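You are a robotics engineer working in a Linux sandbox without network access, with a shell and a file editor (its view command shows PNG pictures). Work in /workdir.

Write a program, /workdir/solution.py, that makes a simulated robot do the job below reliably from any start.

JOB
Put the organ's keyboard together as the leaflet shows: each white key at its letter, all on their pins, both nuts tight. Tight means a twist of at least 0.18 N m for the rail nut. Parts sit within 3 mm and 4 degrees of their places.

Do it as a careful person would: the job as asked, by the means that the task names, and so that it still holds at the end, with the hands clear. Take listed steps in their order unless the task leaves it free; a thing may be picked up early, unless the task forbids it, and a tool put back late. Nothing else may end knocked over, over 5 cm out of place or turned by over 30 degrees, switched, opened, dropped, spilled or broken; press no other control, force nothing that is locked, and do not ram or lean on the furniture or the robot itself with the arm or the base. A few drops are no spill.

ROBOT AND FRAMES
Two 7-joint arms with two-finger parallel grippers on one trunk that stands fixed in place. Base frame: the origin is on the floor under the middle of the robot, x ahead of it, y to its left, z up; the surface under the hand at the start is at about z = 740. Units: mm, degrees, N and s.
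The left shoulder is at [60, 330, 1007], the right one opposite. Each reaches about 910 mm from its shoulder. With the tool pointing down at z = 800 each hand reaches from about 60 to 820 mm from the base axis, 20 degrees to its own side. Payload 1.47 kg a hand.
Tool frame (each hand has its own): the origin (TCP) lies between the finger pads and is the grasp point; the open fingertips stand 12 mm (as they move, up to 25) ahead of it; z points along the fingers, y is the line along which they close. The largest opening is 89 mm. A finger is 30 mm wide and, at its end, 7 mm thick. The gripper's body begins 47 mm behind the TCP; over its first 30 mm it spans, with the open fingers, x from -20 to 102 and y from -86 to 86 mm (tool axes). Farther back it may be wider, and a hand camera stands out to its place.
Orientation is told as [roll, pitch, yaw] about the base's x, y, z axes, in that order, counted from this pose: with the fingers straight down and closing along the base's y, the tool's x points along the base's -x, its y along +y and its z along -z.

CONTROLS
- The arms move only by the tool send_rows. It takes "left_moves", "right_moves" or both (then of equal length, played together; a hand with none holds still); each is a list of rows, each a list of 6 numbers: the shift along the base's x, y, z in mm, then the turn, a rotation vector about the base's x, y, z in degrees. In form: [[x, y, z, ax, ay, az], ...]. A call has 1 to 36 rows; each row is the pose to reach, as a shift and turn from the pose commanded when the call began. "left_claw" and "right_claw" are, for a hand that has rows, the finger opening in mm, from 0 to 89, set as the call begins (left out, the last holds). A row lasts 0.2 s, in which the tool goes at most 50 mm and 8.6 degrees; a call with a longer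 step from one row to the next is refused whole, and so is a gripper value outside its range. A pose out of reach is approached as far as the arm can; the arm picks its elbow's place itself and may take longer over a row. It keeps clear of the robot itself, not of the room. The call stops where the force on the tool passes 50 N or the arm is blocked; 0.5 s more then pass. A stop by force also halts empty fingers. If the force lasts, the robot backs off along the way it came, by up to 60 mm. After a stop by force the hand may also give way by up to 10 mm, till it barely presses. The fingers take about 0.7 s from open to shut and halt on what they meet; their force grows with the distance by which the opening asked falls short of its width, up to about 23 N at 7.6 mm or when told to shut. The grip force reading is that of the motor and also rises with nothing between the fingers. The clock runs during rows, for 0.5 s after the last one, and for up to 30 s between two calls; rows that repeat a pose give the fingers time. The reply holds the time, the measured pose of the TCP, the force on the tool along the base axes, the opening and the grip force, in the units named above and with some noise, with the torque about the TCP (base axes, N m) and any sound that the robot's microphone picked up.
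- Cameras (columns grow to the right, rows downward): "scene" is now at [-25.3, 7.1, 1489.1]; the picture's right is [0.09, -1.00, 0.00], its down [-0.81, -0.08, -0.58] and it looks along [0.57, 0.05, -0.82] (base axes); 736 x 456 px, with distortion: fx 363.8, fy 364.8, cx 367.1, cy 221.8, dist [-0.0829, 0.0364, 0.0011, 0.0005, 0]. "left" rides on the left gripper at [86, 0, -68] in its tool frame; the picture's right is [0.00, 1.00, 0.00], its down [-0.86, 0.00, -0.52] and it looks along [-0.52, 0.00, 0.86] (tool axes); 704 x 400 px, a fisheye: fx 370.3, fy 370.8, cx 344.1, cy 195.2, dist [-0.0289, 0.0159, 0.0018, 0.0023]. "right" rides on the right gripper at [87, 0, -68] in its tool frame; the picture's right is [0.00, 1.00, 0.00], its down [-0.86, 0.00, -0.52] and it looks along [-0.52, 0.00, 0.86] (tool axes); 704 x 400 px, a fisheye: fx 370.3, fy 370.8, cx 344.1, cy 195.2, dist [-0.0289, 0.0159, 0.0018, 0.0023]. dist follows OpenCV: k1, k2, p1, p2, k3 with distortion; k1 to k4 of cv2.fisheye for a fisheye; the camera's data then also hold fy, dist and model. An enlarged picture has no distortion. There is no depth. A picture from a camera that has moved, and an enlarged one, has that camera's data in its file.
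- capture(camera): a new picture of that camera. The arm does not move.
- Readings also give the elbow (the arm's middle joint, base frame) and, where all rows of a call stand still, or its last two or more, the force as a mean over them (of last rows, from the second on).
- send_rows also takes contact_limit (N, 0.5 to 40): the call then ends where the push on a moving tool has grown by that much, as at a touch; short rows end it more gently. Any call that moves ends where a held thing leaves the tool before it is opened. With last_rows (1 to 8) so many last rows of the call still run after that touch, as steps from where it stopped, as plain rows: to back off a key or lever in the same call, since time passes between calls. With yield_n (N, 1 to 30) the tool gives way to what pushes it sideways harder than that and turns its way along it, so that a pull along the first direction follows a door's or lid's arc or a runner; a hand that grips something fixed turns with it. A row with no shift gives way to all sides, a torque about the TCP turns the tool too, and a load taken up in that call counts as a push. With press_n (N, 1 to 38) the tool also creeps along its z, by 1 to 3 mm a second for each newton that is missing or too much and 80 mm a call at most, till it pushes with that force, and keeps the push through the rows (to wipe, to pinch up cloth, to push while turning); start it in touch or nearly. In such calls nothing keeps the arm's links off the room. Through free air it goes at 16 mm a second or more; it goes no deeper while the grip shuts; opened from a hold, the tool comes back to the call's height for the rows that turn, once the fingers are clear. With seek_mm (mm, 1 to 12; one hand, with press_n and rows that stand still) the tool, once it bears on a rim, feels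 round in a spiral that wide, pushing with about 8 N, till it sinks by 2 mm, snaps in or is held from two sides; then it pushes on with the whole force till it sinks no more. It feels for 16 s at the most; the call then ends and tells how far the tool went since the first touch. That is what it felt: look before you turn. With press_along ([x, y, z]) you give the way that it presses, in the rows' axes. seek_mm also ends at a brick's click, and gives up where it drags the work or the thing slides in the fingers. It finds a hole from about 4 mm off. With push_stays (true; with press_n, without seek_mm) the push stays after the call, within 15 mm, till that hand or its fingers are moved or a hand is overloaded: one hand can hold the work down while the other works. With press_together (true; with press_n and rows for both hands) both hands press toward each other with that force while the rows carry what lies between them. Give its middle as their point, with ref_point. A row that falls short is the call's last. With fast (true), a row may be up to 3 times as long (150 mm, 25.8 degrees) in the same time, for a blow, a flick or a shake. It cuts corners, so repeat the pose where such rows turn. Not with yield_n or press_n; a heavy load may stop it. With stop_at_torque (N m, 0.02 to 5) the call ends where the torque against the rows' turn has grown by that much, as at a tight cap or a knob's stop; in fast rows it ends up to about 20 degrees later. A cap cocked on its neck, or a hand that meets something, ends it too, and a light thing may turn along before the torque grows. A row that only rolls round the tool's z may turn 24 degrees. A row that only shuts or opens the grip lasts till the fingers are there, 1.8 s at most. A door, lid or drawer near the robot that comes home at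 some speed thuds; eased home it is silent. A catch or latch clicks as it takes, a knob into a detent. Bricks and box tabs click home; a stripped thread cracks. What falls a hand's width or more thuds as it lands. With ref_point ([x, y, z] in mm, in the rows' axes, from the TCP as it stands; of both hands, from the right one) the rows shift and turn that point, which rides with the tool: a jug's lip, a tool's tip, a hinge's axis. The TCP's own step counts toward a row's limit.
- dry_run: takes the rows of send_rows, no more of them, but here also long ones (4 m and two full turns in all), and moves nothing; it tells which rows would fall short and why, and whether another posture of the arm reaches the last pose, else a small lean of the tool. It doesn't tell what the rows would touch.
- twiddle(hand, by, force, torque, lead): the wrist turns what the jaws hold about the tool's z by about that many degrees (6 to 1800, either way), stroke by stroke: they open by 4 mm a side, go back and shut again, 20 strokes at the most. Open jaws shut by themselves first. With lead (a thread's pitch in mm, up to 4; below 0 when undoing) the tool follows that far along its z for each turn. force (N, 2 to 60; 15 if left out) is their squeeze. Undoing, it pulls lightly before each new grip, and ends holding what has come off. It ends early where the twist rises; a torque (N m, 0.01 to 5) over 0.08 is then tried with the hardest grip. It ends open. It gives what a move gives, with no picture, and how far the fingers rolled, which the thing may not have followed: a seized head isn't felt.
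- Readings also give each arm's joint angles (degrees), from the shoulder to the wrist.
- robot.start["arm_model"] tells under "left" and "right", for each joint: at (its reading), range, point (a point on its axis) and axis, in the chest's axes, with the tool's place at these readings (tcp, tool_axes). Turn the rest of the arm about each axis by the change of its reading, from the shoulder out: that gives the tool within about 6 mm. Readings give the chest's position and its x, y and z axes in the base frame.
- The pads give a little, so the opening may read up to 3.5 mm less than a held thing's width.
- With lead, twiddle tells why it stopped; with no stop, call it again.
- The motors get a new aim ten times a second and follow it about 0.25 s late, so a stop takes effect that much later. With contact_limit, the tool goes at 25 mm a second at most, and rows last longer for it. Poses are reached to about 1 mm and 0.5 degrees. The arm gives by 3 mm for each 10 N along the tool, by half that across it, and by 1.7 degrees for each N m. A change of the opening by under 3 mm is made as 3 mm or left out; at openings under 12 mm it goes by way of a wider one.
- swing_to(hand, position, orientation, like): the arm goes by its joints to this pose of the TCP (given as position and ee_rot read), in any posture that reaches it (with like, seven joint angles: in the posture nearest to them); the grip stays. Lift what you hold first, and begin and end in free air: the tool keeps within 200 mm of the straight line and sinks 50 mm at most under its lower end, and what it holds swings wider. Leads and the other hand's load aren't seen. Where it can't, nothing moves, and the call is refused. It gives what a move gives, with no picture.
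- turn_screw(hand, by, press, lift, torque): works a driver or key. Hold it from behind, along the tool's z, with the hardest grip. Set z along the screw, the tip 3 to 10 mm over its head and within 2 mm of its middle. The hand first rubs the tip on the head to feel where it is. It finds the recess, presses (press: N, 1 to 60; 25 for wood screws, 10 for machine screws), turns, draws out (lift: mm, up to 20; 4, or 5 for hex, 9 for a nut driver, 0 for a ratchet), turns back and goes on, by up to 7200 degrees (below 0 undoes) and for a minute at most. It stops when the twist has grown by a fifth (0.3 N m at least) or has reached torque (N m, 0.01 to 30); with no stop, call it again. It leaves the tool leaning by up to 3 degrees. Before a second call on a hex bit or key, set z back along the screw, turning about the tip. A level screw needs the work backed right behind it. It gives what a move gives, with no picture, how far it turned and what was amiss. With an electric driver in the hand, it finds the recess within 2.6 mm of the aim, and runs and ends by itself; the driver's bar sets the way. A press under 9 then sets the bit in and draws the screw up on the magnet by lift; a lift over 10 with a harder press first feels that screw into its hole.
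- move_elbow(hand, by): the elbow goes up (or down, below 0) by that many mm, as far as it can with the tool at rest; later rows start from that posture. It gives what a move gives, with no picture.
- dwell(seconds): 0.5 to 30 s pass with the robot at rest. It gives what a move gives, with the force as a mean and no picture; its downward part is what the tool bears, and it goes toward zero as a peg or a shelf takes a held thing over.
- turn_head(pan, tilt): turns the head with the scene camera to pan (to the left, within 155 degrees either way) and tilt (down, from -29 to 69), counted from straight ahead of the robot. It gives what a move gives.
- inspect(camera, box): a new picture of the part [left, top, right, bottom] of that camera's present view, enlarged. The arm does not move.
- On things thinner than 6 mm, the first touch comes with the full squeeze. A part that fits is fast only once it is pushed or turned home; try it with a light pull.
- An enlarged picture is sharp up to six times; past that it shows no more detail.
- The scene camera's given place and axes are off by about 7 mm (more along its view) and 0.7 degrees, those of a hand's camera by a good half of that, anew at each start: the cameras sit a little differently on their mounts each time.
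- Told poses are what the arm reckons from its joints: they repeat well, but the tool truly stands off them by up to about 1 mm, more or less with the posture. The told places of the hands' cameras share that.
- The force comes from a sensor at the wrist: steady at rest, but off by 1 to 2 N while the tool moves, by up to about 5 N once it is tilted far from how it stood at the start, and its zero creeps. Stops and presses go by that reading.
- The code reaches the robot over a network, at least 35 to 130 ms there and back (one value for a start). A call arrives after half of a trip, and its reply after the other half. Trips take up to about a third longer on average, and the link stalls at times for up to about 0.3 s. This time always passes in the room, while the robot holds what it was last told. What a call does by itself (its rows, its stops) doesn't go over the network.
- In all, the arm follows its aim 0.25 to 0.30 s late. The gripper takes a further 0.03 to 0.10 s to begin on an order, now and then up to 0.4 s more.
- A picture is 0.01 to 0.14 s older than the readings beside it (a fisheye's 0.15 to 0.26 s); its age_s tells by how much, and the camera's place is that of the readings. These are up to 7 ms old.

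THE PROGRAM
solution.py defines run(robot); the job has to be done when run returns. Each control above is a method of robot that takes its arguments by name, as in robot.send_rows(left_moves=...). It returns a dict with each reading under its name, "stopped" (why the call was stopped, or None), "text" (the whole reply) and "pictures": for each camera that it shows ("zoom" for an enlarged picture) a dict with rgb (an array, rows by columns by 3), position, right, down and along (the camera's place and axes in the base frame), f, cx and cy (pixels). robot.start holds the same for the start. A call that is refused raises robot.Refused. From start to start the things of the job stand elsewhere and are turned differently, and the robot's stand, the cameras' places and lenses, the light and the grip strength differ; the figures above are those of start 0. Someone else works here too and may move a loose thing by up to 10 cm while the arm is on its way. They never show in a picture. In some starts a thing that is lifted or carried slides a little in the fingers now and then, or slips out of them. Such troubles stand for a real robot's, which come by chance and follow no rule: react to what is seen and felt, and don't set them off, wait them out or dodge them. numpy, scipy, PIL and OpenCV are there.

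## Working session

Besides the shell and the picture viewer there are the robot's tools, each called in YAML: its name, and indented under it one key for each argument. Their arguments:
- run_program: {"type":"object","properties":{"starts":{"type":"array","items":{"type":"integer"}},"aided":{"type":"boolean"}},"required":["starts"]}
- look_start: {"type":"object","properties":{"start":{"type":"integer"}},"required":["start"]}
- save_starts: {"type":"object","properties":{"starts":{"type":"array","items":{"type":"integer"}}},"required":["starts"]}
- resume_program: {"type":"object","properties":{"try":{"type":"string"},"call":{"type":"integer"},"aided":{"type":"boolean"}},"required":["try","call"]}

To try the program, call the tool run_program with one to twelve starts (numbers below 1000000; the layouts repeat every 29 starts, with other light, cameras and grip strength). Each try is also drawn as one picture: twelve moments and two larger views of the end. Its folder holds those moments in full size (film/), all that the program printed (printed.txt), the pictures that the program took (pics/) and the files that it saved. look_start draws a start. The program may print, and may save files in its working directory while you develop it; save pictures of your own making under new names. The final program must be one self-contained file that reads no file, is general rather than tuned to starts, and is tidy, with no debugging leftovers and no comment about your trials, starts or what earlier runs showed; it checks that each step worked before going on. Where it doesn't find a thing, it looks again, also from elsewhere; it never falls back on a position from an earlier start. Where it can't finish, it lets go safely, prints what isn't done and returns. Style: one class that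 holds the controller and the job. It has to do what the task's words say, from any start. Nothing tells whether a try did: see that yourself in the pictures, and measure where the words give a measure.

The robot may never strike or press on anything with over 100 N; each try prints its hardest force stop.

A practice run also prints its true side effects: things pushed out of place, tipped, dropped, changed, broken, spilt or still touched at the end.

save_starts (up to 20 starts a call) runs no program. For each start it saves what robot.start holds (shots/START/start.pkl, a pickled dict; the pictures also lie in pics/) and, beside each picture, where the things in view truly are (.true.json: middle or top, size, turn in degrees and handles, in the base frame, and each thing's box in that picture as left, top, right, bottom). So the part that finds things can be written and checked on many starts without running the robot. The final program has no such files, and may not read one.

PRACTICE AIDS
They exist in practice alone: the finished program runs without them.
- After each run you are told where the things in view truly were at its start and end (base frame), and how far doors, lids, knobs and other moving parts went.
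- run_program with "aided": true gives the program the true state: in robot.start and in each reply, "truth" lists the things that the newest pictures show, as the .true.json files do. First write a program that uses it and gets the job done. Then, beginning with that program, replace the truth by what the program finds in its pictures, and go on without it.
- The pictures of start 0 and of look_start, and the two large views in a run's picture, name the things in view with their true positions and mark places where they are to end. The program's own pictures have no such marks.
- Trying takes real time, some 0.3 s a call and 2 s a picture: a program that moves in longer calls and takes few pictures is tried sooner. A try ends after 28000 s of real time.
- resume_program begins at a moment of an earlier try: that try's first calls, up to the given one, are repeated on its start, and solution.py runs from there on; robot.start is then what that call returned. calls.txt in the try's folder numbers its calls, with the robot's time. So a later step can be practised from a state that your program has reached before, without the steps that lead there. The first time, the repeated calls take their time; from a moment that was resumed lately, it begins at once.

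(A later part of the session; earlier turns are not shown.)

```bash
cd /workdir; cat src/a_* src/b_*
```

```text
"""Assembles the organ's keyboard: white keys, black keys, front strip, rail and two nuts.

The head camera finds the parts, the hand cameras measure them by fitting edge models to the
pictures, and every part is checked on its seat before the next one is fetched.
Poses are 4 x 4 matrices; units are mm, degrees, N and N m.
"""
import bisect
import contextlib
import functools
import itertools
from collections import Counter
from types import SimpleNamespace as Record

import cv2
import numpy as np
from scipy import ndimage, optimize
from scipy.spatial import ConvexHull, KDTree
from scipy.spatial.transform import Rotation

Trouble = RuntimeError


# ---------------------------------------------------------------- geometry

def frame(shift=(0, 0, 0), turn=(0, 0, 0)):
    pose = np.eye(4)
    pose[:3, :3] = Rotation.from_rotvec(turn, degrees=True).as_matrix()
    pose[:3, 3] = shift
    return pose


def flat(x=0.0, y=0.0, z=0.0, yaw=0.0):
    return frame((x, y, z), (0, 0, yaw))


def from_axes(position, x_axis, y_axis, z_axis):
    u, _, vt = np.linalg.svd(np.array([x_axis, y_axis, z_axis], float).T)
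    pose = frame(position)
    pose[:3, :3] = u @ vt
    return pose


def inverse(pose):
    return np.linalg.inv(pose)


def carry(pose, points):
    return np.asarray(points, float) @ pose[:3, :3].T + pose[:3, 3]


def shifted(pose, shift):
    return frame(shift) @ pose


def raised(pose, height):
    return shifted(pose, (0, 0, height))


def turn_of(pose):
    return Rotation.from_matrix(pose[:3, :3]).as_rotvec(degrees=True)


def yaw_of(pose):
    return np.degrees(np.arctan2(pose[1, 0], pose[0, 0]))


def step_between(start, end):
    """Shift and rotation vector from start to end, in the base's axes."""
    return np.r_[end[:3, 3] - start[:3, 3], turn_of(end @ inverse(start))]


def apart(first, second):
    step = step_between(first, second)
    return np.linalg.norm(step[:3]), np.linalg.norm(step[3:])


def nudged(pose, change, pivot):
    """The pose after a small shift and a turn about pivot, all in its own axes."""
    return pose @ frame(pivot + change[:3], change[3:]) @ frame(-pivot)


def rolled(pose, angle, pivot):
    return nudged(pose, np.array([0, 0, 0, angle, 0, 0]), pivot)


def unit(vector):
    return vector / np.linalg.norm(vector, axis=-1, keepdims=True)


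def span(low, high, step):
    return np.linspace(low, high, int(np.ceil((high - low) / step)) + 1)


def around(reach, step):
    return span(-reach, reach, step)


# ---------------------------------------------------------------- models

def ring(outline, z):
    return np.c_[np.array(outline, float), np.full(len(outline), z)]


def rectangle(x0, x1, y0, y1):
    return [(x0, y0), (x1, y0), (x1, y1), (x0, y1)]


def polygon(x, y, radius, sides=12):
    angles = (np.arange(sides) + 0.5) * 2 * np.pi / sides
    return np.c_[x + radius * np.cos(angles), y + radius * np.sin(angles)]


def loop(points):
    return list(zip(points, np.roll(points, -1, axis=0)))


def prism(outline, z0, z1):
    low, high = ring(outline, z0), ring(outline, z1)
    return loop(low) + loop(high) + list(zip(low, high))


def block(x0, x1, y0, y1, z0, z1):
    return np.r_[ring(rectangle(x0, x1, y0, y1), z0), ring(rectangle(x0, x1, y0, y1), z1)]


def skin(low, high, spacing):
    """Points all over a box, each with the outward direction of its face."""
    rows = []
    for axis, side in itertools.product(range(3), (-1, 1)):
        ranges = [span(a, b, spacing) for a, b in zip(low, high)]
        ranges[axis] = [(low if side < 0 else high)[axis]]
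        rows += [(*point, *side * np.eye(3)[axis]) for point in itertools.product(*ranges)]
    return np.array(rows)


def upward(points):
    return np.c_[points, np.tile((0, 0, 1), (len(points), 1))]


def make_shape(edges, solids, spacing=4.0):
    """Edge points to fit, convex solids that hide things, and boxes and skin points that collide."""
    points, directions = [np.zeros((0, 3))], [np.zeros((0, 3))]
    for start, end in edges:
        length = np.linalg.norm(end - start)
        if length > 1:
            count = max(1, round(1.6 * np.sqrt(length)))
            points.append(np.linspace(start, end, count + 2)[1:-1])
            directions.append(np.tile((end - start) / length, (count, 1)))
    low = np.array([solid.min(0) for solid in solids])
    high = np.array([solid.max(0) for solid in solids])
    return Record(points=np.concatenate(points), directions=np.concatenate(directions),
                  solids=solids, planes=[ConvexHull(solid).equations for solid in solids],
                  centres=(low + high) / 2, halves=(high - low) / 2, corners=np.concatenate(solids),
                  middle=(low.min(0) + high.max(0)) / 2, size=high.max(0) - low.min(0),
                  skin=np.concatenate([skin(a, b, spacing) for a, b in zip(low, high)]))


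def top_side(shape, pose):
    """Points on those faces of a thing that look up."""
    return carry(pose, shape.skin[shape.skin[:, 3:] @ pose[2, :3] > 0.3, :3])


def distances(points, shape, pose):
    """How far points are from the boxes round a thing's solids."""
    outside = np.maximum(abs(carry(inverse(pose), points)[:, None] - shape.centres) - shape.halves, 0)
    return np.sqrt(np.einsum('ijk,ijk->ij', outside, outside).min(1))


def white_key(head_middle, tail):
    """Origin under the rear hole, x from head to tail; tail is half the tail's width."""
    right, left = head_middle - 11.25, head_middle + 11.25
    outline = np.array([(-161, right), (-111.7, right), (-111.7, -tail), (10, -tail),
                        (10, tail), (-111.7, tail), (-111.7, left), (-161, left)])
    wood = ring([(-26.5, -tail), (10, -tail), (10, tail), (-26.5, tail)], 17.7)
    edges = (loop(ring(np.minimum(outline, (-26.5, 99)), 18.4)) + loop(ring(outline, 0))
             + list(zip(ring(outline, 0), ring(outline, 17.7))) + list(zip(wood, wood[1:]))
             + loop(ring(rectangle(-2.4, 2.4, -2, 2), 17.7)))
    return make_shape(edges, [block(-161, -111.7, right, left, 0, 18.4),
                              block(-161, -26.5, -tail, tail, 0, 18.4),
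                              block(-30, 10, -tail, tail, 0, 17.7)])


def black_key():
    foot, top = ring(rectangle(-110.2, -27.8, -5.3, 5.3), 17.8), ring(rectangle(-106, -28, -4.95, 4.95), 28.9)
    edges = (prism(rectangle(-110, 9.8, -5.87, 5.87), 0, 17.8) + loop(top) + list(zip(foot, top))
             + loop(ring(rectangle(-2.5, 2.5, -2.2, 2.2), 17.8)))
    return make_shape(edges, [block(-110, 9.8, -5.87, 5.87, 0, 17.8), np.r_[foot, top]])


def rail():
    edges = prism(rectangle(-126, 126, -8.8, 8.8), 0, 11.7)
    for x in (-112.3, 112.3):
        edges += loop(ring(polygon(x, 0, 4.1), 11.7))
    return make_shape(edges, [block(-126, 126, -8.8, 8.8, 0, 11.7)])


def strip():
    return make_shape(prism(rectangle(-110, 110, -5, 5), 0, 22), [block(-110, 110, -5, 5, 0, 22)])


def nut():
    knob, collar, hole = (polygon(0, 0, radius) for radius in (12.7, 7.5, 3.1))
    edges = [edge for outline, z in ((knob, 5), (knob, 16), (hole, 16), (collar, 0), (hole, 0))
             for edge in loop(ring(outline, z))]
    shape = make_shape(edges, [np.r_[ring(knob, 5), ring(knob, 16)], np.r_[ring(collar, 0), ring(collar, 5)]])
    shape.skin = shape.skin[np.hypot(*shape.skin[:, :2].T) < 13.5]
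    return shape


def bed():
    """Origin at table level under the middle of the rear pins, x away from the player."""
    edges = prism(rectangle(-183.6, 29.4, -127.6, 127.6), 0, 12)
    solids = [block(-183.6, 29.4, -127.6, 127.6, 0, 12), block(-91, -68, -149, 149, 0, 7)]
    for x0, x1 in ((-156, -76), (-14.5, 14)):
        edges += loop(ring(rectangle(x0, x1, -96, 96), FELT))
        solids.append(block(x0, x1, -96, 96, 12, FELT))
    front_post = [(-181.8, 98.5), (-174.6, 98.5), (-174.6, 110.7), (-163.3, 110.7),
                  (-163.3, 98.5), (-156.2, 98.5), (-156.2, 125.8), (-181.8, 125.8)]
    for side in (1, -1):
        edges += prism(np.multiply(front_post, (1, side)), 12, 34.4)
        edges += prism(np.multiply(rectangle(-31.7, 15.7, 98.7, 125.7), (1, side)), 12, POST_TOP)
        solids += [solid * (1, side, 1) for solid in (
            block(-181.8, -174.6, 98.5, 125.8, 12, 34.4), block(-163.3, -156.2, 98.5, 125.8, 12, 34.4),
            block(-181.8, -156.2, 110.7, 125.8, 12, 34.4), block(-31.7, 15.7, 98.7, 125.7, 12, POST_TOP),
            block(STUD_X - 3, STUD_X + 3, STUD_Y - 3, STUD_Y + 3, POST_TOP, STUD_TOP))]
    shape = make_shape(edges, solids, spacing=6)
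    pins = [ring([(x, y) for y in around(87, 4)], z) for x, z in ((0, PIN_TOP), (-90, 32), (-128, 32))]
    studs = [(STUD_X, y, z) for y in (-STUD_Y, STUD_Y) for z in span(POST_TOP, STUD_TOP, 5)]
    shape.skin = np.r_[shape.skin, upward(np.concatenate([*pins, studs]))]
    return shape


def leaflet():
    """Origin in the middle of its foot; it leans back along x."""
    face = np.array([(0, -210, 0), (0, 210, 0), (148, 210, 258), (148, -210, 258)], float)
    shape = make_shape(loop(face), [np.r_[face, face + (3, 0, 0)]], spacing=500)
    slope = span(0, 1, 0.035)
    shape.skin = upward([(148 * u, y, 258 * u) for u in slope for y in around(210, 10)]
                        + [(148 * u, y, z) for u in slope for y in (-210, 210) for z in np.arange(0, 258 * u, 12)])
    return shape


def tips_ahead(opening):
    """How far the fingertips stand ahead of the TCP."""
    return np.sqrt(60 ** 2 - (opening / 2 - 7.5) ** 2) - 34.9


@functools.lru_cache(maxsize=None)
def gripper(opening):
    tip, pad = tips_ahead(opening), opening / 2
    finger = [block(-15, 15, pad, pad + 7.5, tip - 9, tip), block(-15, 15, pad, pad + 13, tip - 25, tip - 9),
              block(-15, 15, pad, pad + 26, tip - 45, tip - 25), block(-20, 20, pad, pad + 45, -77, -20)]
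    body = [block(-30, 30, -60, 60, -200, -47), block(65, 108, -22, 22, -105, -47),
            block(-65, -30, -22, 22, -122, -78), block(-50, 50, -50, 50, -300, -120)]
    shape = make_shape([], finger + [solid * (1, -1, 1) for solid in finger] + body, spacing=12)
    shape.planes = shape.planes[:9]
    return shape


TABLE = 740.0
FELT, PIN_TOP, POST_TOP, RAIL_TOP, THREAD_TOP, STUD_TOP = 21.5, 46.5, 41.6, 53.3, 60.0, 73.5
STUD_X, STUD_Y = -15.9, 111.9
BED, LEAFLET = bed(), leaflet()

# White keys by letter: y of the rear pin and half the tail's width. The shape tells the letter.
WHITE_KEYS = {'C': (86.78, 6.73), 'D': (58.75, 6.73), 'E': (30.72, 6.73), 'F': (16.85, 6.15),
              'G': (-10.04, 6.15), 'A': (-36.95, 6.15), 'B': (-63.85, 6.15), 'wide C': (-82.25, 11.25)}
BLACK_PINS = (72.76, 44.74, 3.4, -23.5, -50.4)
PLAIN_BARS = ('strip', 'rail')

# Each kind of part: its shape, and where along it the fingers may take it, the steadiest place first.
KINDS = {name: Record(shape=white_key(82.25 - 23.5 * place - pin, tail),
                      holds=(-80, -68, -92, -55, -42, -25, -8, -140))
         for place, (name, (pin, tail)) in enumerate(WHITE_KEYS.items())}
KINDS.update(
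    black=Record(shape=black_key(), holds=(-60, -72, -46, -88, -98, -8, 2)),
    strip=Record(shape=strip(), holds=(0, 25, -25, 50, -50, 75, -75, 95, -95)),
    rail=Record(shape=rail(), holds=(0, 25, -25, 50, -50, 75, -75, 105, -105)),
    nut=Record(shape=nut(), holds=(0,)))


# ---------------------------------------------------------------- the arms

SHOULDERS = {'left': np.array([60, 330, 1007.0]), 'right': np.array([60, -330, 1007.0])}
OTHER = {'left': 'right', 'right': 'left'}
DOWN = np.diag([-1.0, 1.0, -1.0, 1.0])
HAND_CAMERA = from_axes((86, 0, -68), (0, 1, 0), (-0.8565, 0, -0.516), (-0.516, 0, 0.8565))
MOST_STRETCH, MOST_TWIST = 646, 166


def arm_plane(hand, position, pointing):
    """The outward direction across the tool, and how far the arm is stretched."""
    wrist = position - 247 * pointing - SHOULDERS[hand]
    along = wrist @ pointing
    across = wrist - along * pointing
    return unit(across), np.hypot(along, np.linalg.norm(across) - 76)


def twist_of(hand, tool):
    """The last joint's share of a tool pose: 0 with the camera outward."""
    outward, _ = arm_plane(hand, tool[:3, 3], tool[:3, 2])
    return np.degrees(np.arctan2(np.cross(outward, tool[:3, 0]) @ tool[:3, 2], outward @ tool[:3, 0]))


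def stretch_of(hand, tool):
    return arm_plane(hand, tool[:3, 3], tool[:3, 2])[1]


def bend_of(hand, tool):
    """How far the wrist is from straight, where it turns wildly. A backward bend lies beyond that and counts as 0."""
    outward, stretch = arm_plane(hand, tool[:3, 3], tool[:3, 2])
    x, y, z = unit(tool[:3, 3] - 247 * tool[:3, 2] - 76 * outward - SHOULDERS[hand])
    slope = np.arccos(min(1, (351 ** 2 + stretch ** 2 - 298 ** 2) / (2 * 351 * stretch))) - np.arcsin(z)
    forearm = flat(yaw=np.degrees(np.arctan2(y, x))) @ frame(turn=(0, np.degrees(slope) + 12.7, 0))
    along, aside, up = tool[:3, 2] @ forearm[:3, :3]
    return np.degrees(np.arctan2(np.hypot(aside, min(up, 0)), along))


def reaches(hand, tool, spare=6):
    return stretch_of(hand, tool) < MOST_STRETCH - spare and abs(twist_of(hand, tool)) < MOST_TWIST - spare


def within_reach(hand, tool):
    """The pose drawn toward the shoulder as far as it takes to keep the elbow from passing straight."""
    inward = unit(SHOULDERS[hand] - carry(tool, (0, 0, -247)))
    return shifted(tool, inward * max(0, stretch_of(hand, tool) - MOST_STRETCH - 3))


def tool_pose(hand, position, pointing, twist):
    outward, _ = arm_plane(hand, position, pointing)
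    x_axis = Rotation.from_rotvec(pointing * twist, degrees=True).apply(outward)
    return from_axes(position, x_axis, np.cross(pointing, x_axis), pointing)


def resting(hand):
    return tool_pose(hand, SHOULDERS[hand] + (200, 0, 230), DOWN[:3, 2], 0)


def glide(hand, start, end, stride=40.0):
    """Poses along a straight way, turning the wrist through the middle of its range."""
    twists = twist_of(hand, start), twist_of(hand, end)
    count = max(1, int(np.ceil(apart(start, end)[0] / stride)))
    while True:
        poses = [start]
        for u in np.arange(1, count) / count:
            blend = start * (1 - u) + end * u
            poses.append(tool_pose(hand, blend[:3, 3], unit(blend[:3, 2]), np.interp(u, (0, 1), twists)))
        poses.append(end)
        widest = max(apart(a, b)[1] for a, b in zip(poses, poses[1:]))
        if widest < 8:
            return poses[1:]
        count = max(count + 1, int(count * widest / 8))
```

```bash
cd /workdir; cat src/e_*
```

```text
# ---------------------------------------------------------------- grips and seats

LOOK_OPENING, LOOK_HEIGHT = 50, 70
NUT_OPENING = 34
PITCHES = (0, 8, -8, 16, -16, 25, -25, 35, -35, 45, -45, 55, -55)


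def side_frame(name, side):
    """Axes in a part's frame with z out of one of its sides, which are counted in quarter turns from its top."""
    return frame((0, 0, 10.5), (0, 90 * side, 0)) if name == 'nut' else frame(turn=(90 * side, 0, 0))


def sides_up(part):
    """The sides of a part that the fingers can come from, the most level first."""
    ups = [(part.pose @ side_frame(part.name, side))[2, 2] for side in range(4)]
    return [side for side in np.argsort(ups)[::-1].tolist() if ups[side] >= min(0.55, max(ups))]


def lying(name, side):
    """A part's pose on a level with one side up and its middle over the origin."""
    turned = inverse(side_frame(name, side))
    corners = carry(turned, KINDS[name].shape.corners)
    return shifted(turned, -corners.min(0) - np.ptp(corners, axis=0) * (0.5, 0.5, 0))


def lies_on_something(part):
    on_table = carry(lying(part.name, sides_up(part)[0]), KINDS[part.name].shape.middle)
    return centre_of(part)[2] > TABLE + on_table[2] + 5


def make_grip(name, side, hold, pitch, yaw):
    """Fingers across a part at hold, coming from one side and leaning by pitch along it; pose is the tool's."""
    facing, lean = side_frame(name, side) @ flat(hold, yaw=yaw), np.sin(np.radians(pitch))
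    solids = [carry(inverse(facing), solid) for solid in KINDS[name].shape.solids]
    corners = np.concatenate([each for each in solids if each[:, 0].min() < 14 and each[:, 0].max() > -14])
    flanks = corners[:, 1].min(), corners[:, 1].max()
    top = min(corners[abs(corners[:, 1] - flank) < 1, 2].max() for flank in flanks)
    depth = min((12 if side else 8) + 10 * abs(lean), top - corners[:, 2].min() - 2.5)
    anchor = (8 if name == 'nut' and side % 2 else 14) * lean
    width = flanks[1] - flanks[0]
    pose = (facing @ flat(0, np.mean(flanks), top - depth + (15 - abs(anchor)) * abs(lean))
            @ frame(turn=(0, pitch, 0)) @ DOWN @ frame((anchor, 0, -tips_ahead(width))))
    return Record(pose=pose, side=side, hold=hold, pitch=pitch, width=width,
                  cost=abs(pitch) + 0.2 * abs(hold - KINDS[name].holds[0]))


@functools.lru_cache(maxsize=None)
def grips_for(name, side):
    """All grips on one side of a kind of part, the steadiest first."""
    yaws = range(0, 360, 90 if name == 'nut' and side % 2 else 180)
    grips = [make_grip(name, side, *choice) for choice in itertools.product(KINDS[name].holds, PITCHES, yaws)]
    return sorted(grips, key=lambda grip: grip.cost)


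def spins_for(name, side, step=30):
    """The turns about the upright by which a grip stays the same grip."""
    return range(0, 180, step) if name == 'nut' and side % 2 == 0 else STILL


def drawn_back(tool, distance):
    """The pose as nearly above as the fingers can go while they stay on both sides of a part."""
    return shifted(tool, distance * unit((0, 0, 1) - tool[2, 1] * tool[:3, 1]))


def taking_over(giver, name, grip):
    """The other hand's grip on a toppled bar, a quarter turn nearer to its top than the giver's; or None.

    The two hands lean by 45 degrees, each from its own side, and both cameras point away from the robot.
    """
    facing = grip[:3, 1] * (1 if giver == 'left' else -1)
    side = max(range(4), key=lambda each: side_frame(name, each)[:3, 2] @ facing)
    for other in grips_for(name, side) if side != 2 and abs(grip[0, 2]) < 0.35 else ():
        stagger = other.pose[0, 3] - grip[0, 3]
        between_bodies = abs(stagger) + 70 * grip[0, 2] * np.sign(stagger)
        if other.pitch == 0 and other.pose[0, 0] * grip[0, 0] > 0 and min(abs(stagger), between_bodies) > 54:
            return other
    return None


@functools.lru_cache(maxsize=None)
def turnings(name, side):
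    """The hands and grips that get a toppled part a quarter turn nearer to upright.

    A bar is handed over; a nut is taken with the tool leaning one way and set down with it leaning the other.
    """
    def turns(hand, grip):
        if name == 'nut':
            return abs(grip.pitch) == 55 and (side == 2 or grip.pose[2, 2] < -0.5)
        return taking_over(hand, name, grip.pose) is not None

    return [Record(hand=hand, grip=grip, pose=None, cost=0)
            for grip, hand in itertools.product(grips_for(name, side), SHOULDERS) if turns(hand, grip)]


def seats_in_order():
    """The leaflet's steps: what goes where on the bed.

    A part is let down from entry above its seat, and may be let go once all of it is below engaged.
    Probes are the spots on its top that a fingertip checks; bias keeps a key off its neighbour.
    The play of the rail's holes lets it go on with a slight roll, which gives the arm more reach.
    """
    def seat(label, name, pose, entry, engaged, probes=(), turns=1, bias=flat(), rolls=STILL):
        return Record(label=label, name=name, entry=entry, engaged=engaged, bias=bias, rolls=rolls,
                      poses=[pose @ flat(yaw=360 * k / turns) for k in range(turns)],
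                      probes=[pose @ flat(*spot) for spot in probes], part=None, done=False)

    seats = [seat(f'key {name}', name, flat(0, pin, FELT), 30, 16.5,
                  [(-140, KINDS[name].shape.centres[0][1], 18.4), (-45, 0, 18.4)],
                  bias=flat() if name == 'C' else flat(y=-0.4, yaw=0.25))
             for name, (pin, _) in WHITE_KEYS.items()]
    seats += [seat(f'black key {number}', 'black', flat(0, pin, FELT), 32, 16.5, [(-90, 0, 28.9), (-45, 0, 28.9)])
              for number, pin in enumerate(BLACK_PINS, 1)]
    seats += [seat('front strip', 'strip', flat(-168.95, 0, 12, 90), 33, 20, [(75, 4, 22), (-75, 4, 22)], 2),
              seat('hold-down rail', 'rail', flat(STUD_X, 0, POST_TOP, 90), 37, 23,
                   [(70, 0, 11.7, 90), (-70, 0, 11.7, 90)], 2, rolls=(0, 4, -4, 7, -7))]
    return seats + [seat(f'{side} nut', 'nut', flat(STUD_X, y, THREAD_TOP), 18.5, 8.5, turns=12)
                    for side, y in (('left', STUD_Y), ('right', -STUD_Y))]


def misplaced(name, pose, place):
    """How far each end of a part is from where it would be at a place."""
    shape = KINDS[name].shape
    ends = [(0, 0, 0), (0, 0, 16)] if name == 'nut' else shape.middle + np.outer((0.5, -0.5), (shape.size[0], 0, 0))
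    return carry(pose, ends) - carry(place, ends)


def gap(shape, pose, room):
    """The free distance between a shape and the table, the walls and the room's points with their margins."""
    corners = carry(pose, shape.corners)
    low, high = corners.min(0), corners.max(0)
    free = min(low[2] - TABLE, low[1] - room.walls[0][1], *(room.walls[1] - high[:2]), 30)
    near = room.points[((room.points[:, :3] > low - 40) & (room.points[:, :3] < high + 40)).all(1)]
    return (distances(near[:, :3], shape, pose) - near[:, 3]).min(initial=free)


def free_places(name, side, near, room):
    """Poses of a part with one side up on the bare table in front of the robot, the nearest first."""
    shape, pose = KINDS[name].shape, lying(name, side)
    half = carry(pose, shape.corners).max(0)[:2]
    for x, y in sorted(itertools.product(span(340, 620, 40), around(360, 40)), key=lambda at: np.hypot(*(at - near))):
        nearby = room.points[np.hypot(*(room.points[:, :2] - (x, y)).T) < half[0] + 50, :3]
        for yaw in range(0, 360, 30):
            place = flat(x, y, TABLE, yaw)
            if (carry(place @ pose, shape.corners)[:, 0].min() > room.walls[0][0] + 60
                    and not (abs(carry(inverse(place), nearby)[:, :2]) < half + 25).all(1).any()):
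                yield place @ pose
```

```bash
cd /workdir; sed -n 1,450p src/f_*
```

```text
# ---------------------------------------------------------------- the controller and the job

class KeyboardAssembler:
    HEAD_POSES = ((0, 53), (16, 48), (-16, 48))
    TIGHT = 0.22
    ATTEMPTS = 16

    def __init__(self, robot):
        self.robot = robot
        self.setbacks = Trouble, robot.Refused, ValueError, IndexError, cv2.error
        self.reading = robot.start
        self.lenses = robot.start['pictures']
        self.aim = {hand: self.tool(hand) for hand in SHOULDERS}
        self.mount = {camera: np.eye(4) for camera in ('scene', *SHOULDERS)}
        self.table = self.bed = self.leaflet = self.held = None
        self.clutter = np.zeros((0, 3))
        self.seats = seats_in_order()
        self.loose, self.lost, self.failed = [], [], []
        self.leads, self.scans = self.look_around(), 0

    # ---- moving

    def tool(self, hand):
        turn = Rotation.from_euler('xyz', self.reading[f'{hand}_ee_rot'], degrees=True)
        return frame(self.reading[f'{hand}_position'], turn.as_rotvec(degrees=True)) @ DOWN

    def width(self, hand):
        return self.reading[f'{hand}_gripper_width']

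    def joint(self, hand, number):
        return self.reading[f'{hand}_joint angles'][number - 1]

    def load(self, hand):
        return self.held if self.held and self.held.hand == hand else None

    def send(self, hand, poses, opening=None, **options):
        """Plays poses as rows; returns why the robot stopped, or None."""
        claw = {} if opening is None else {f'{hand}_claw': float(opening)}
        for first in range(0, len(poses), 36):
            batch = [within_reach(hand, pose) for pose in poses[first:first + 36]]
            rows = [step_between(self.aim[hand], pose).tolist() for pose in batch]
            self.reading = self.robot.send_rows(**{f'{hand}_moves': rows}, **claw, **options)
            stopped, claw = self.reading['stopped'], {}
            distance, angle = apart(self.tool(hand), batch[-1])
            self.aim[hand] = self.tool(hand) if stopped or distance > 3 or angle > 1.5 else batch[-1]
            if stopped or distance > 10 or angle > 4:
                break
        if stopped and self.held:
            self.reading = self.robot.dwell(seconds=0.5)
        self.check_held()
        return stopped

    def move(self, hand, poses, opening=None):
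        """A move through free air, which has to arrive."""
        stopped = self.send(hand, poses + poses[-1:], opening)
        distance, angle = apart(self.tool(hand), poses[-1])
        if stopped or distance > 5 or angle > 3:
            self.failed.append((hand, poses[-1]))
            raise Trouble(f'the {hand} hand did not arrive: {stopped or "it fell short"}')

    def straight(self, hand, target, stride=40):
        self.move(hand, glide(hand, self.aim[hand], target, stride))

    def feel(self, hand, target, limit):
        """Goes slowly to a pose until something pushes back; returns the distance left."""
        self.send(hand, glide(hand, self.aim[hand], target, 2.5) + [target], contact_limit=limit)
        return apart(self.tool(hand), target)[0]

    def rise(self, hand, height):
        """Goes straight up to a height above the table, unless the hand is higher."""
        if (short := TABLE + height - self.aim[hand][2, 3]) > 1:
            self.send(hand, glide(hand, self.aim[hand], raised(self.aim[hand], short), 15))

    def set_fingers(self, hand, opening):
        self.send(hand, [self.aim[hand]], opening)
        return self.width(hand)

    def swing(self, hand, tool):
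        """Goes to a pose by the joints, into the plain posture with the elbow on top; tells whether it could."""
        mirror = 1 if hand == 'right' else -1
        x, y, _ = tool[:3, 3] - SHOULDERS[hand]
        like = [mirror * np.degrees(np.arctan2(y, x)), -40, 0, 105, 0, 80, mirror * twist_of(hand, tool)]
        turn = Rotation.from_matrix((tool @ DOWN)[:3, :3]).as_euler('xyz', degrees=True)
        try:
            self.reading = self.robot.swing_to(hand=hand, position=tool[:3, 3].tolist(), orientation=turn.tolist(),
                                               like=[float(angle) for angle in like])
        except self.robot.Refused:
            return False
        self.aim[hand] = self.tool(hand)
        self.check_held()
        return True

    def parked(self, hand):
        return apart(self.aim[hand], resting(hand))[0] < 10

    def park(self, hand):
        """Takes a hand up and out of the way of the other hand and of the head camera."""
        if self.parked(hand):
            return
        self.rise(hand, 115)
        for height in (200, 300, 400):
            x, _, z = self.aim[hand][:3, 3]
            clear = shifted(self.aim[hand], (-np.clip(x - 550, 0, 150), 0, max(0, TABLE + height - z)))
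            self.send(hand, glide(hand, self.aim[hand], clear))
            if self.swing(hand, resting(hand)):
                return
        raise Trouble(f'the {hand} hand finds no way to its resting place')

    def untwist(self, hand):
        """Undoes a drifted elbow or a joint bent backward, which would run the joints into their limits.

        The wrist only swings back with an empty hand.
        """
        if self.joint(hand, 6) < 0 and not self.load(hand):
            self.park(hand)
            return
        if abs(self.joint(hand, 3)) > 18:
            self.reading = self.robot.move_elbow(hand=hand, by=150)
        if abs(self.joint(hand, 3)) > 40 or self.joint(hand, 4) < 24:
            self.rise(hand, 130)
            self.swing(hand, self.aim[hand])

    def set_out(self, hand, target):
        """Clears the way for a hand and sets its posture."""
        if not self.load(OTHER[hand]):
            self.park(OTHER[hand])
        distance, angle = apart(self.aim[hand], target)
        if not self.parked(hand) and (distance > 100 or angle > 20):
            self.untwist(hand)
        if self.parked(hand):
            via = 0.75 * target[:3, 3] + 0.25 * resting(hand)[:3, 3]
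            via[2] = max(via[2], TABLE + 220)
            self.swing(hand, tool_pose(hand, via, DOWN[:3, 2], twist_of(hand, target)))

    def travel(self, hand, target, opening=None):
        """Goes to a pose by a way that keeps the hand and its load clear of everything known."""
        self.set_out(hand, target)
        start, room, load = self.aim[hand], self.room(), self.load(hand)
        fingers = gripper(round(max(opening or 0, self.width(hand))))

        def clearance(tool):
            free = gap(KINDS[load.name].shape, tool @ inverse(load.grip), room) if load else 30
            return min(free, gap(fingers, tool, room), MOST_STRETCH + 1 - stretch_of(hand, tool))

        wanted, best = min(8, clearance(start), clearance(target)) - 0.5, None
        lowest = 0 if apart(start, target)[0] < 200 else 105
        for level, pull in itertools.product((lowest, 115, 135, 170, 240, 320), (0, 70, 160, 260)):
            ends = [raised(pose, max(0, TABLE + level - pose[2, 3])) for pose in (start, target)]
            pulled = [shifted(pose, (-np.clip(pose[0, 3] - 330, 0, pull), 0, 0)) for pose in ends]
            stops = [start, ends[0], *pulled, ends[1], target]
            legs = [(a, b) for a, b in zip(stops, stops[1:]) if max(apart(a, b)) > 0.01]
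            if any(abs(twist_of(hand, b)) > 168 for _, b in legs):
                continue
            free = wanted
            for pose in itertools.chain.from_iterable(glide(hand, a, b, 14) for a, b in legs):
                free = min(free, clearance(pose))
                if best and free <= best[0]:
                    break
            if best is None or free > best[0]:
                best = free, legs
            if free >= wanted:
                break
        if best is None or best[0] < min(wanted, 0.5):
            self.failed.append((hand, target))
            raise Trouble(f'the {hand} hand has no free way')
        poses = [pose for a, b in best[1] for pose in glide(hand, a, b, 30 if load else 45) + [b]]
        self.move(hand, poses or [target], opening)

    def settle(self, place):
        """Brings the held part to a place as exactly as the joints' friction lets it."""
        hand = self.held.hand
        aim = target = place @ self.held.grip
        for _ in range(5):
            self.straight(hand, aim)
            error = misplaced(self.held.name, self.held_pose(), place)
            if abs(error[:, :2]).max() < 0.45 and abs(error[:, 2]).max() < 1.2:
                return
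            step = 0.7 * step_between(self.tool(hand), target)
            aim = frame(aim[:3, 3] + step[:3], step[3:]) @ frame(-aim[:3, 3]) @ aim

    # ---- what is known of the room

    def things(self, without=()):
        """The organ, the leaflet and the parts, each as (shape, pose)."""
        parts = [seat.part for seat in self.seats if seat.part] + self.loose
        return [(BED, self.bed), (LEAFLET, self.leaflet),
                *solids_of(part for part in parts if all(part is not other for other in without))]

    def room(self, without=()):
        """Points on everything in the way, each with the margin to keep from it."""
        clouds = [(top_side(shape, pose), 4 if shape is LEAFLET else 0.5) for shape, pose in self.things(without)]
        points = [np.c_[cloud, np.full(len(cloud), margin)] for cloud, margin in [*clouds, (self.clutter, 8)]]
        return Record(points=np.concatenate(points), walls=(self.table[0] - 20, self.table[1] + 20))

    def missing(self):
        """The names of the parts that are still needed and whose place is not known."""
        needed = Counter(seat.name for seat in self.seats if not seat.part)
        return list((needed - Counter(part.name for part in self.loose)).elements())

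    def forget(self, part):
        self.loose = [other for other in self.loose if other is not part]
        for seat in self.seats:
            if seat.part is part:
                seat.part = None

    def lose(self, part):
        """Notes that a part has to be looked for round the place where it was last."""
        self.forget(part)
        self.lost.append(centre_of(part))

    def held_pose(self):
        return self.tool(self.held.hand) @ inverse(self.held.grip)

    def unhold(self):
        part, self.held = Record(name=self.held.name, pose=self.held_pose()), None
        return part

    def check_held(self):
        if self.held and self.width(self.held.hand) < self.held.width - 4:
            part = self.unhold()
            self.lose(part)
            self.leads = self.look_around()
            raise Trouble(f'the {part.name} part slipped out of the fingers')

    # ---- looking

    def picture(self, camera, box):
        shot = self.robot.inspect(camera=camera, box=[float(side) for side in box])['pictures']['zoom']
        view = make_view(shot, [(gripper(round(self.width(hand))), self.tool(hand)) for hand in SHOULDERS])
        view.pose = (view.pose if camera == 'scene' else self.tool(camera) @ HAND_CAMERA) @ self.mount[camera]
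        return view

    def overview(self, pan, tilt):
        """The table from the head camera, stitched from enlarged pictures."""
        for hand in SHOULDERS:
            self.park(hand)
        self.reading = self.robot.turn_head(pan=pan, tilt=tilt)
        boxes = [(0, 0, 736, 456)] + [(x, y, x + 246, y + 152) for y in (75, 210) for x in (10, 245, 480)]
        return stitch([self.picture('scene', box) for box in boxes], 1100)

    def close_up(self, hand, points):
        """A hand camera's picture that holds as much of the points as it can."""
        lens = self.lenses[hand]
        local = carry(inverse(self.tool(hand) @ HAND_CAMERA), points)
        slopes = (local[:, :2] / np.maximum(local[:, 2:], 10)).clip(-1.2, 1.2)
        middle = ((slopes.min(0) + slopes.max(0)) / 2).clip(-0.5, 0.5)
        half = np.clip(max(np.ptp(slopes, axis=0).max() * 0.55, 90 / np.median(local[:, 2])), 0.4, 0.95)
        rays = middle + [(-half, 0), (half, 0), (0, 0)]
        radius = np.linalg.norm(rays, axis=1, keepdims=True) + 1e-9
        pixels = lens['f'] * np.arctan(radius) * rays / radius + (lens['cx'], lens['cy'])
        row = np.clip((pixels[:, 1].min() + pixels[:, 1].max()) / 2, 8, 392)
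        return self.picture(hand, (max(pixels[0, 0], 0), row - 8, min(pixels[1, 0], 704), row + 8))

    def get_bearings(self):
        """Finds table, organ and leaflet, calibrates the three cameras on the organ, and finds the parts."""
        for pan, tilt in self.HEAD_POSES:
            view = self.overview(pan, tilt)
            try:
                seen = find_bed(view)
                self.table, self.leaflet = find_table(view), find_leaflet(view, seen)
                break
            except Trouble as trouble:
                print(f'{trouble}; looking again')
        else:
            raise Trouble('organ and leaflet were not found')
        self.bed = flat(*seen[:2, 3], TABLE, yaw_of(seen))
        self.bed = flat(*np.mean([self.calibrate(hand) for hand in SHOULDERS], axis=0))
        self.mount['scene'] = inverse(view.pose) @ self.bed @ inverse(seen) @ view.pose
        view.pose = view.pose @ self.mount['scene']
        self.table, self.leaflet = find_table(view), find_leaflet(view, self.bed)
        self.loose, self.clutter = find_parts(view, self.missing(), self.things(), self.table)

    def calibrate(self, hand):
        """Finds how a hand's camera sits from views all round the organ; returns the organ's x, y, z and yaw."""
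        sightings, room, blockers = [], self.room(), self.things()[1:]
        offsets = around(28, 2), around(28, 2), around(12, 4), STILL, STILL, around(1.5, 1.5)
        for twist, height in ((-135, 150), (-45, 150), (45, 150), (135, 150), (90, 190), (0, 190), (-90, 190)):
            tool = tool_pose(hand, carry(self.bed, (-85, 0, height)), DOWN[:3, 2], twist) @ frame((30, 0, 0))
            while stretch_of(hand, tool) > 625 or gap(gripper(89), tool, room) < 20:
                tool = tool_pose(hand, tool[:3, 3] + 10 * unit(SHOULDERS[hand] - tool[:3, 3]), DOWN[:3, 2], twist)
            self.travel(hand, tool, 89)
            view = self.close_up(hand, carry(self.bed, BED.corners))
            pose = search([view], BED, self.bed, blockers, offsets)
            found = fit([view], BED, pose, blockers, (10, 10, 10, 2, 2, 2), (10, 8, 6, 4, 3, 2, 2))
            if found.support > 0.45:
                sightings.append((view.pose, inverse(view.pose) @ found.pose))
            if len(sightings) == 4:
                break
        if len(sightings) < 3:
            raise Trouble(f'the {hand} camera does not make out the organ')

        def misfit(x):
            errors = [step_between(camera @ frame(x[:3], x[3:6]) @ seen, flat(*x[6:])) / np.repeat((0.6, 0.15), 3)
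                      for camera, seen in sightings]
            return np.concatenate([*errors, x[:6] / np.repeat((8, 1), 3), [(x[8] - TABLE) / 0.3]])

        x = optimize.least_squares(misfit, np.r_[np.zeros(6), self.bed[:3, 3], yaw_of(self.bed)], loss='soft_l1').x
        self.mount[hand] = frame(x[:3], x[3:6])
        return x[6:]

    def sight(self, hand, part):
        """Measures a loose part and its neighbours with the hand camera above it, and makes sure of its kind."""
        view = self.close_up(hand, carry(part.pose, KINDS[part.name].shape.corners * 1.1))
        blockers = self.things([part])
        if stands_on_table(part.pose):
            whites = [seat.name for seat in self.seats if seat.name in WHITE_KEYS and not seat.part]
            found = match(view, whites if part.name in whites else [part.name], middle_of(part.name, part.pose),
                          blockers, (9, 9, 15 if part.name == 'nut' else 3))[0]
        else:
            found = refit([view], part, blockers)
        if found.support < 0.45 or letter_shows(view, found.name, found.pose, blockers) is False:
            self.lose(part)
            raise Trouble(f'the {part.name} part does not lie as it was seen')
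        for other in self.loose:
            if other.name == found.name != part.name:
                other.name = part.name
        part.name, part.pose = found.name, found.pose
        for other in self.loose:
            if other is not part and stands_on_table(other.pose) and near_each_other(part, other):
                middle = middle_of(other.name, other.pose)
                seen = match(view, [other.name], middle, self.things([other]), (3, 6, 1.5))[0]
                if seen.support > 0.6 and seen.seen > 50:
                    other.pose = seen.pose

    def look_down_on(self, centre):
        """Four pictures from a hand camera above a point of the table, from other places each time."""
        self.scans += 1
        hand = min(SHOULDERS, key=lambda each: np.linalg.norm(SHOULDERS[each] - centre))
        outward, room = unit((centre - SHOULDERS[hand]) * (1, 1, 0)), self.room()
        tool = tool_pose(hand, centre + (0, 0, 200), unit(0.45 * outward - (0, 0, 1)), 0)
        tool = shifted(tool, centre + (0, 0, 300 + 15 * (self.scans % 3)) - (tool @ HAND_CAMERA)[:3, 3])
        tools = [shifted(tool, carry(flat(yaw=yaw + 30 * self.scans), 45 * outward)) for yaw in range(0, 360, 90)]
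        for _ in range(40):
            if all(reaches(hand, tool) and gap(gripper(89), tool, room) > 15 for tool in tools):
                break
            tools = [shifted(tool, 10 * unit((400, 0, TABLE) - centre)) for tool in tools]
        views = []
        for tool in tools:
            self.travel(hand, tool, 89)
            views.append(self.picture(hand, (75, 187, 613, 203)))
        return views

    def scan(self, centre):
        """Finds the parts round a point of the table afresh, however they lie."""
        centre = np.r_[np.clip(centre[:2], self.table[0] + 60, self.table[1] - 60), TABLE]
        views = self.look_down_on(centre)
        for part in self.loose:
            if np.linalg.norm(centre_of(part) - centre) < SCAN_REACH:
                found = refit(views, part, self.things([part]))
                if found.support > 0.55:
                    part.pose = found.pose
                elif found.support < 0.4 and found.seen > len(KINDS[part.name].shape.points):
                    self.forget(part)
        points = relief(views, centre)
        while self.missing() and (found := find_stray(views, self.missing(), points, self.things(), self.table)):
            self.loose.append(found)
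            self.clutter = self.clutter[distances(self.clutter, KINDS[found.name].shape, found.pose) > 75]

    def look_around(self):
        """Leads to the missing parts: places to scan, each with the part that the head camera takes to be there."""
        for pan, tilt in self.HEAD_POSES:
            view = self.overview(pan, tilt)
            parts, self.clutter = find_parts(view, self.missing(), self.things(), self.table)
            places = [carry(self.bed, BED.middle)]
            yield from ((centre_of(part), part) for part in parts)
            for patch in odd_patches(view, self.things(), self.table):
                if len(places) < 6 and np.linalg.norm(places - patch.mean(0), axis=1).min() > 100:
                    places.append(patch.mean(0))
            yield from ((place, None) for place in places)

    def account_for_parts(self):
        """Scans where parts were lost, and follows the leads as long as any part is missing."""
        while self.lost:
            self.scan(self.lost.pop())
        while self.missing() and (lead := next(self.leads, None)):
            place, part = lead
            self.scan(place)
            if part and part.name in self.missing():
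                self.loose.append(part)

    def bed_in(self, view):
        """The organ's pose as this very picture shows it, so that the arm's and the camera's errors cancel."""
        blockers = self.things()[1:] + ([(KINDS[self.held.name].shape, self.held_pose())] if self.held else [])
        offsets = around(3, 0.6), around(3, 0.6), around(2, 1), STILL, STILL, STILL
        pose = search([view], BED, self.bed, blockers, offsets)
        return fit([view], BED, pose, blockers, np.repeat((1.5, 0.2), 3), (5, 4, 3, 2, 2), self.bed).pose

    def measure_held(self, also=np.zeros((0, 3))):
        """Finds how the part lies in the fingers: it tips between the pads easily, and slides along them seldom."""
        held, expected, blockers = self.held, self.held_pose(), self.things()
        pads = carry(held.grip, (0, 0, tips_ahead(held.width) - 4))
        shape = Record(**{**vars(KINDS[held.name].shape), 'middle': pads})
        views = [self.close_up(held.hand, np.r_[carry(expected, shape.corners), also])]
        if held.name in PLAIN_BARS:
            near_end = shape.corners[shape.corners @ held.grip[:3, 0] > 0]
            views.append(self.close_up(held.hand, carry(expected, near_end)))
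        axes = [0, 1, 2, 3, 4, 5] if abs(held.grip[1, 1]) > 0.7 else [0, 2, 1, 3, 5, 4]
        found = fit(views, shape, expected, blockers, np.take((0.5, 0.5, 0.25, 0.3, 0.5, 0.4), axes), (5, 4, 3, 2, 2))
        for reach, rise, tip in ((1, 0.5, 6), (4, 2, 4), (9, 5, 8), (24, 9, 21)):
            if found.support < 0.78:
                offsets = (around(reach, 1 + reach / 40), around(0.6, 0.6), around(rise, 1 + rise / 20),
                           STILL, around(tip, 0.4 + tip / 20), STILL)
                pose = search(views, shape, expected, blockers, [offsets[axis] for axis in axes])
                leeway = np.take((reach / 2, 0.5, rise / 2, 0.3, 1.5, 0.4), axes)
                slid = fit(views, shape, pose, blockers, leeway, (4, 3, 2, 2))
                slid.support -= 0.025 * np.sqrt(reach)
                found = max(found, slid, key=lambda each: each.support)
        held.measured = found.support > 0.35
        if not held.measured:
            raise Trouble(f'the {held.name} part does not lie in the fingers as it should')
        held.grip = inverse(found.pose) @ self.tool(held.hand)
        return views[0]

    # ---- planning

    def strain(self, hand, tool):
        """A cost for poses near the arm's limits, and for those like one that has failed."""
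        steps = [step_between(tool, pose) for other, pose in self.failed if other == hand]
        alike = sum(np.hypot(*step[:2]) < 15 and np.linalg.norm(step[3:]) < 10 for step in steps)
        beyond = abs(twist_of(hand, tool)) - 135, stretch_of(hand, tool) - 610, 3 * (20 - bend_of(hand, tool))
        return np.maximum(beyond, 0).sum() / 3 + 25 * alike

    def approach(self, hand, part, grip, room, turn=0):
        """The tool pose and the opening to take a part with a grip, or None. A turn skews the fingers to a bar."""
        pivot = side_frame(part.name, grip.side) @ flat(grip.hold)
        tool = part.pose @ pivot @ flat(yaw=turn) @ inverse(pivot) @ grip.pose
        look, skew = drawn_back(tool, LOOK_HEIGHT), 0 if part.name == 'nut' else turn
        lean = np.degrees(np.arccos(np.clip(-tool[2, 2], -1, 1)))
        if lean > 62 or not (reaches(hand, tool) and reaches(hand, look)) or gap(gripper(LOOK_OPENING), look, room) < 4:
            return None
        for spare in (25, 35, 45, 55) if skew else (9, 5):
            opening = min(round(grip.width + spare), 89)
            if gap(gripper(opening), tool, room) > 1 and gap(gripper(opening), drawn_back(tool, 20), room) > 1:
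                cost = grip.cost + 8 * (spare == 5) + abs(skew) + max(0, lean - abs(grip.pitch)) / 2
                return Record(hand=hand, part=part, grip=grip, tool=tool, opening=opening, seat_pose=None,
                              cost=cost + self.strain(hand, tool))
        return None

    @staticmethod
    def release_height(seat, hand, grip, width, place, room, spare):
        """How far above its place a part must be let go for the fingers to stay clear, or None."""
        tool, fingers = place @ grip, gripper(round(width + 4.5))
        if not (reaches(hand, tool, spare) and reaches(hand, raised(tool, seat.entry + 20), spare)):
            return None
        heights = span(0, min(seat.engaged - 3, 17), 1)
        lowest = bisect.bisect(heights, False, key=lambda height: gap(fingers, raised(tool, height), room) > 0.6)
        return heights[lowest] if lowest < len(heights) else None
```

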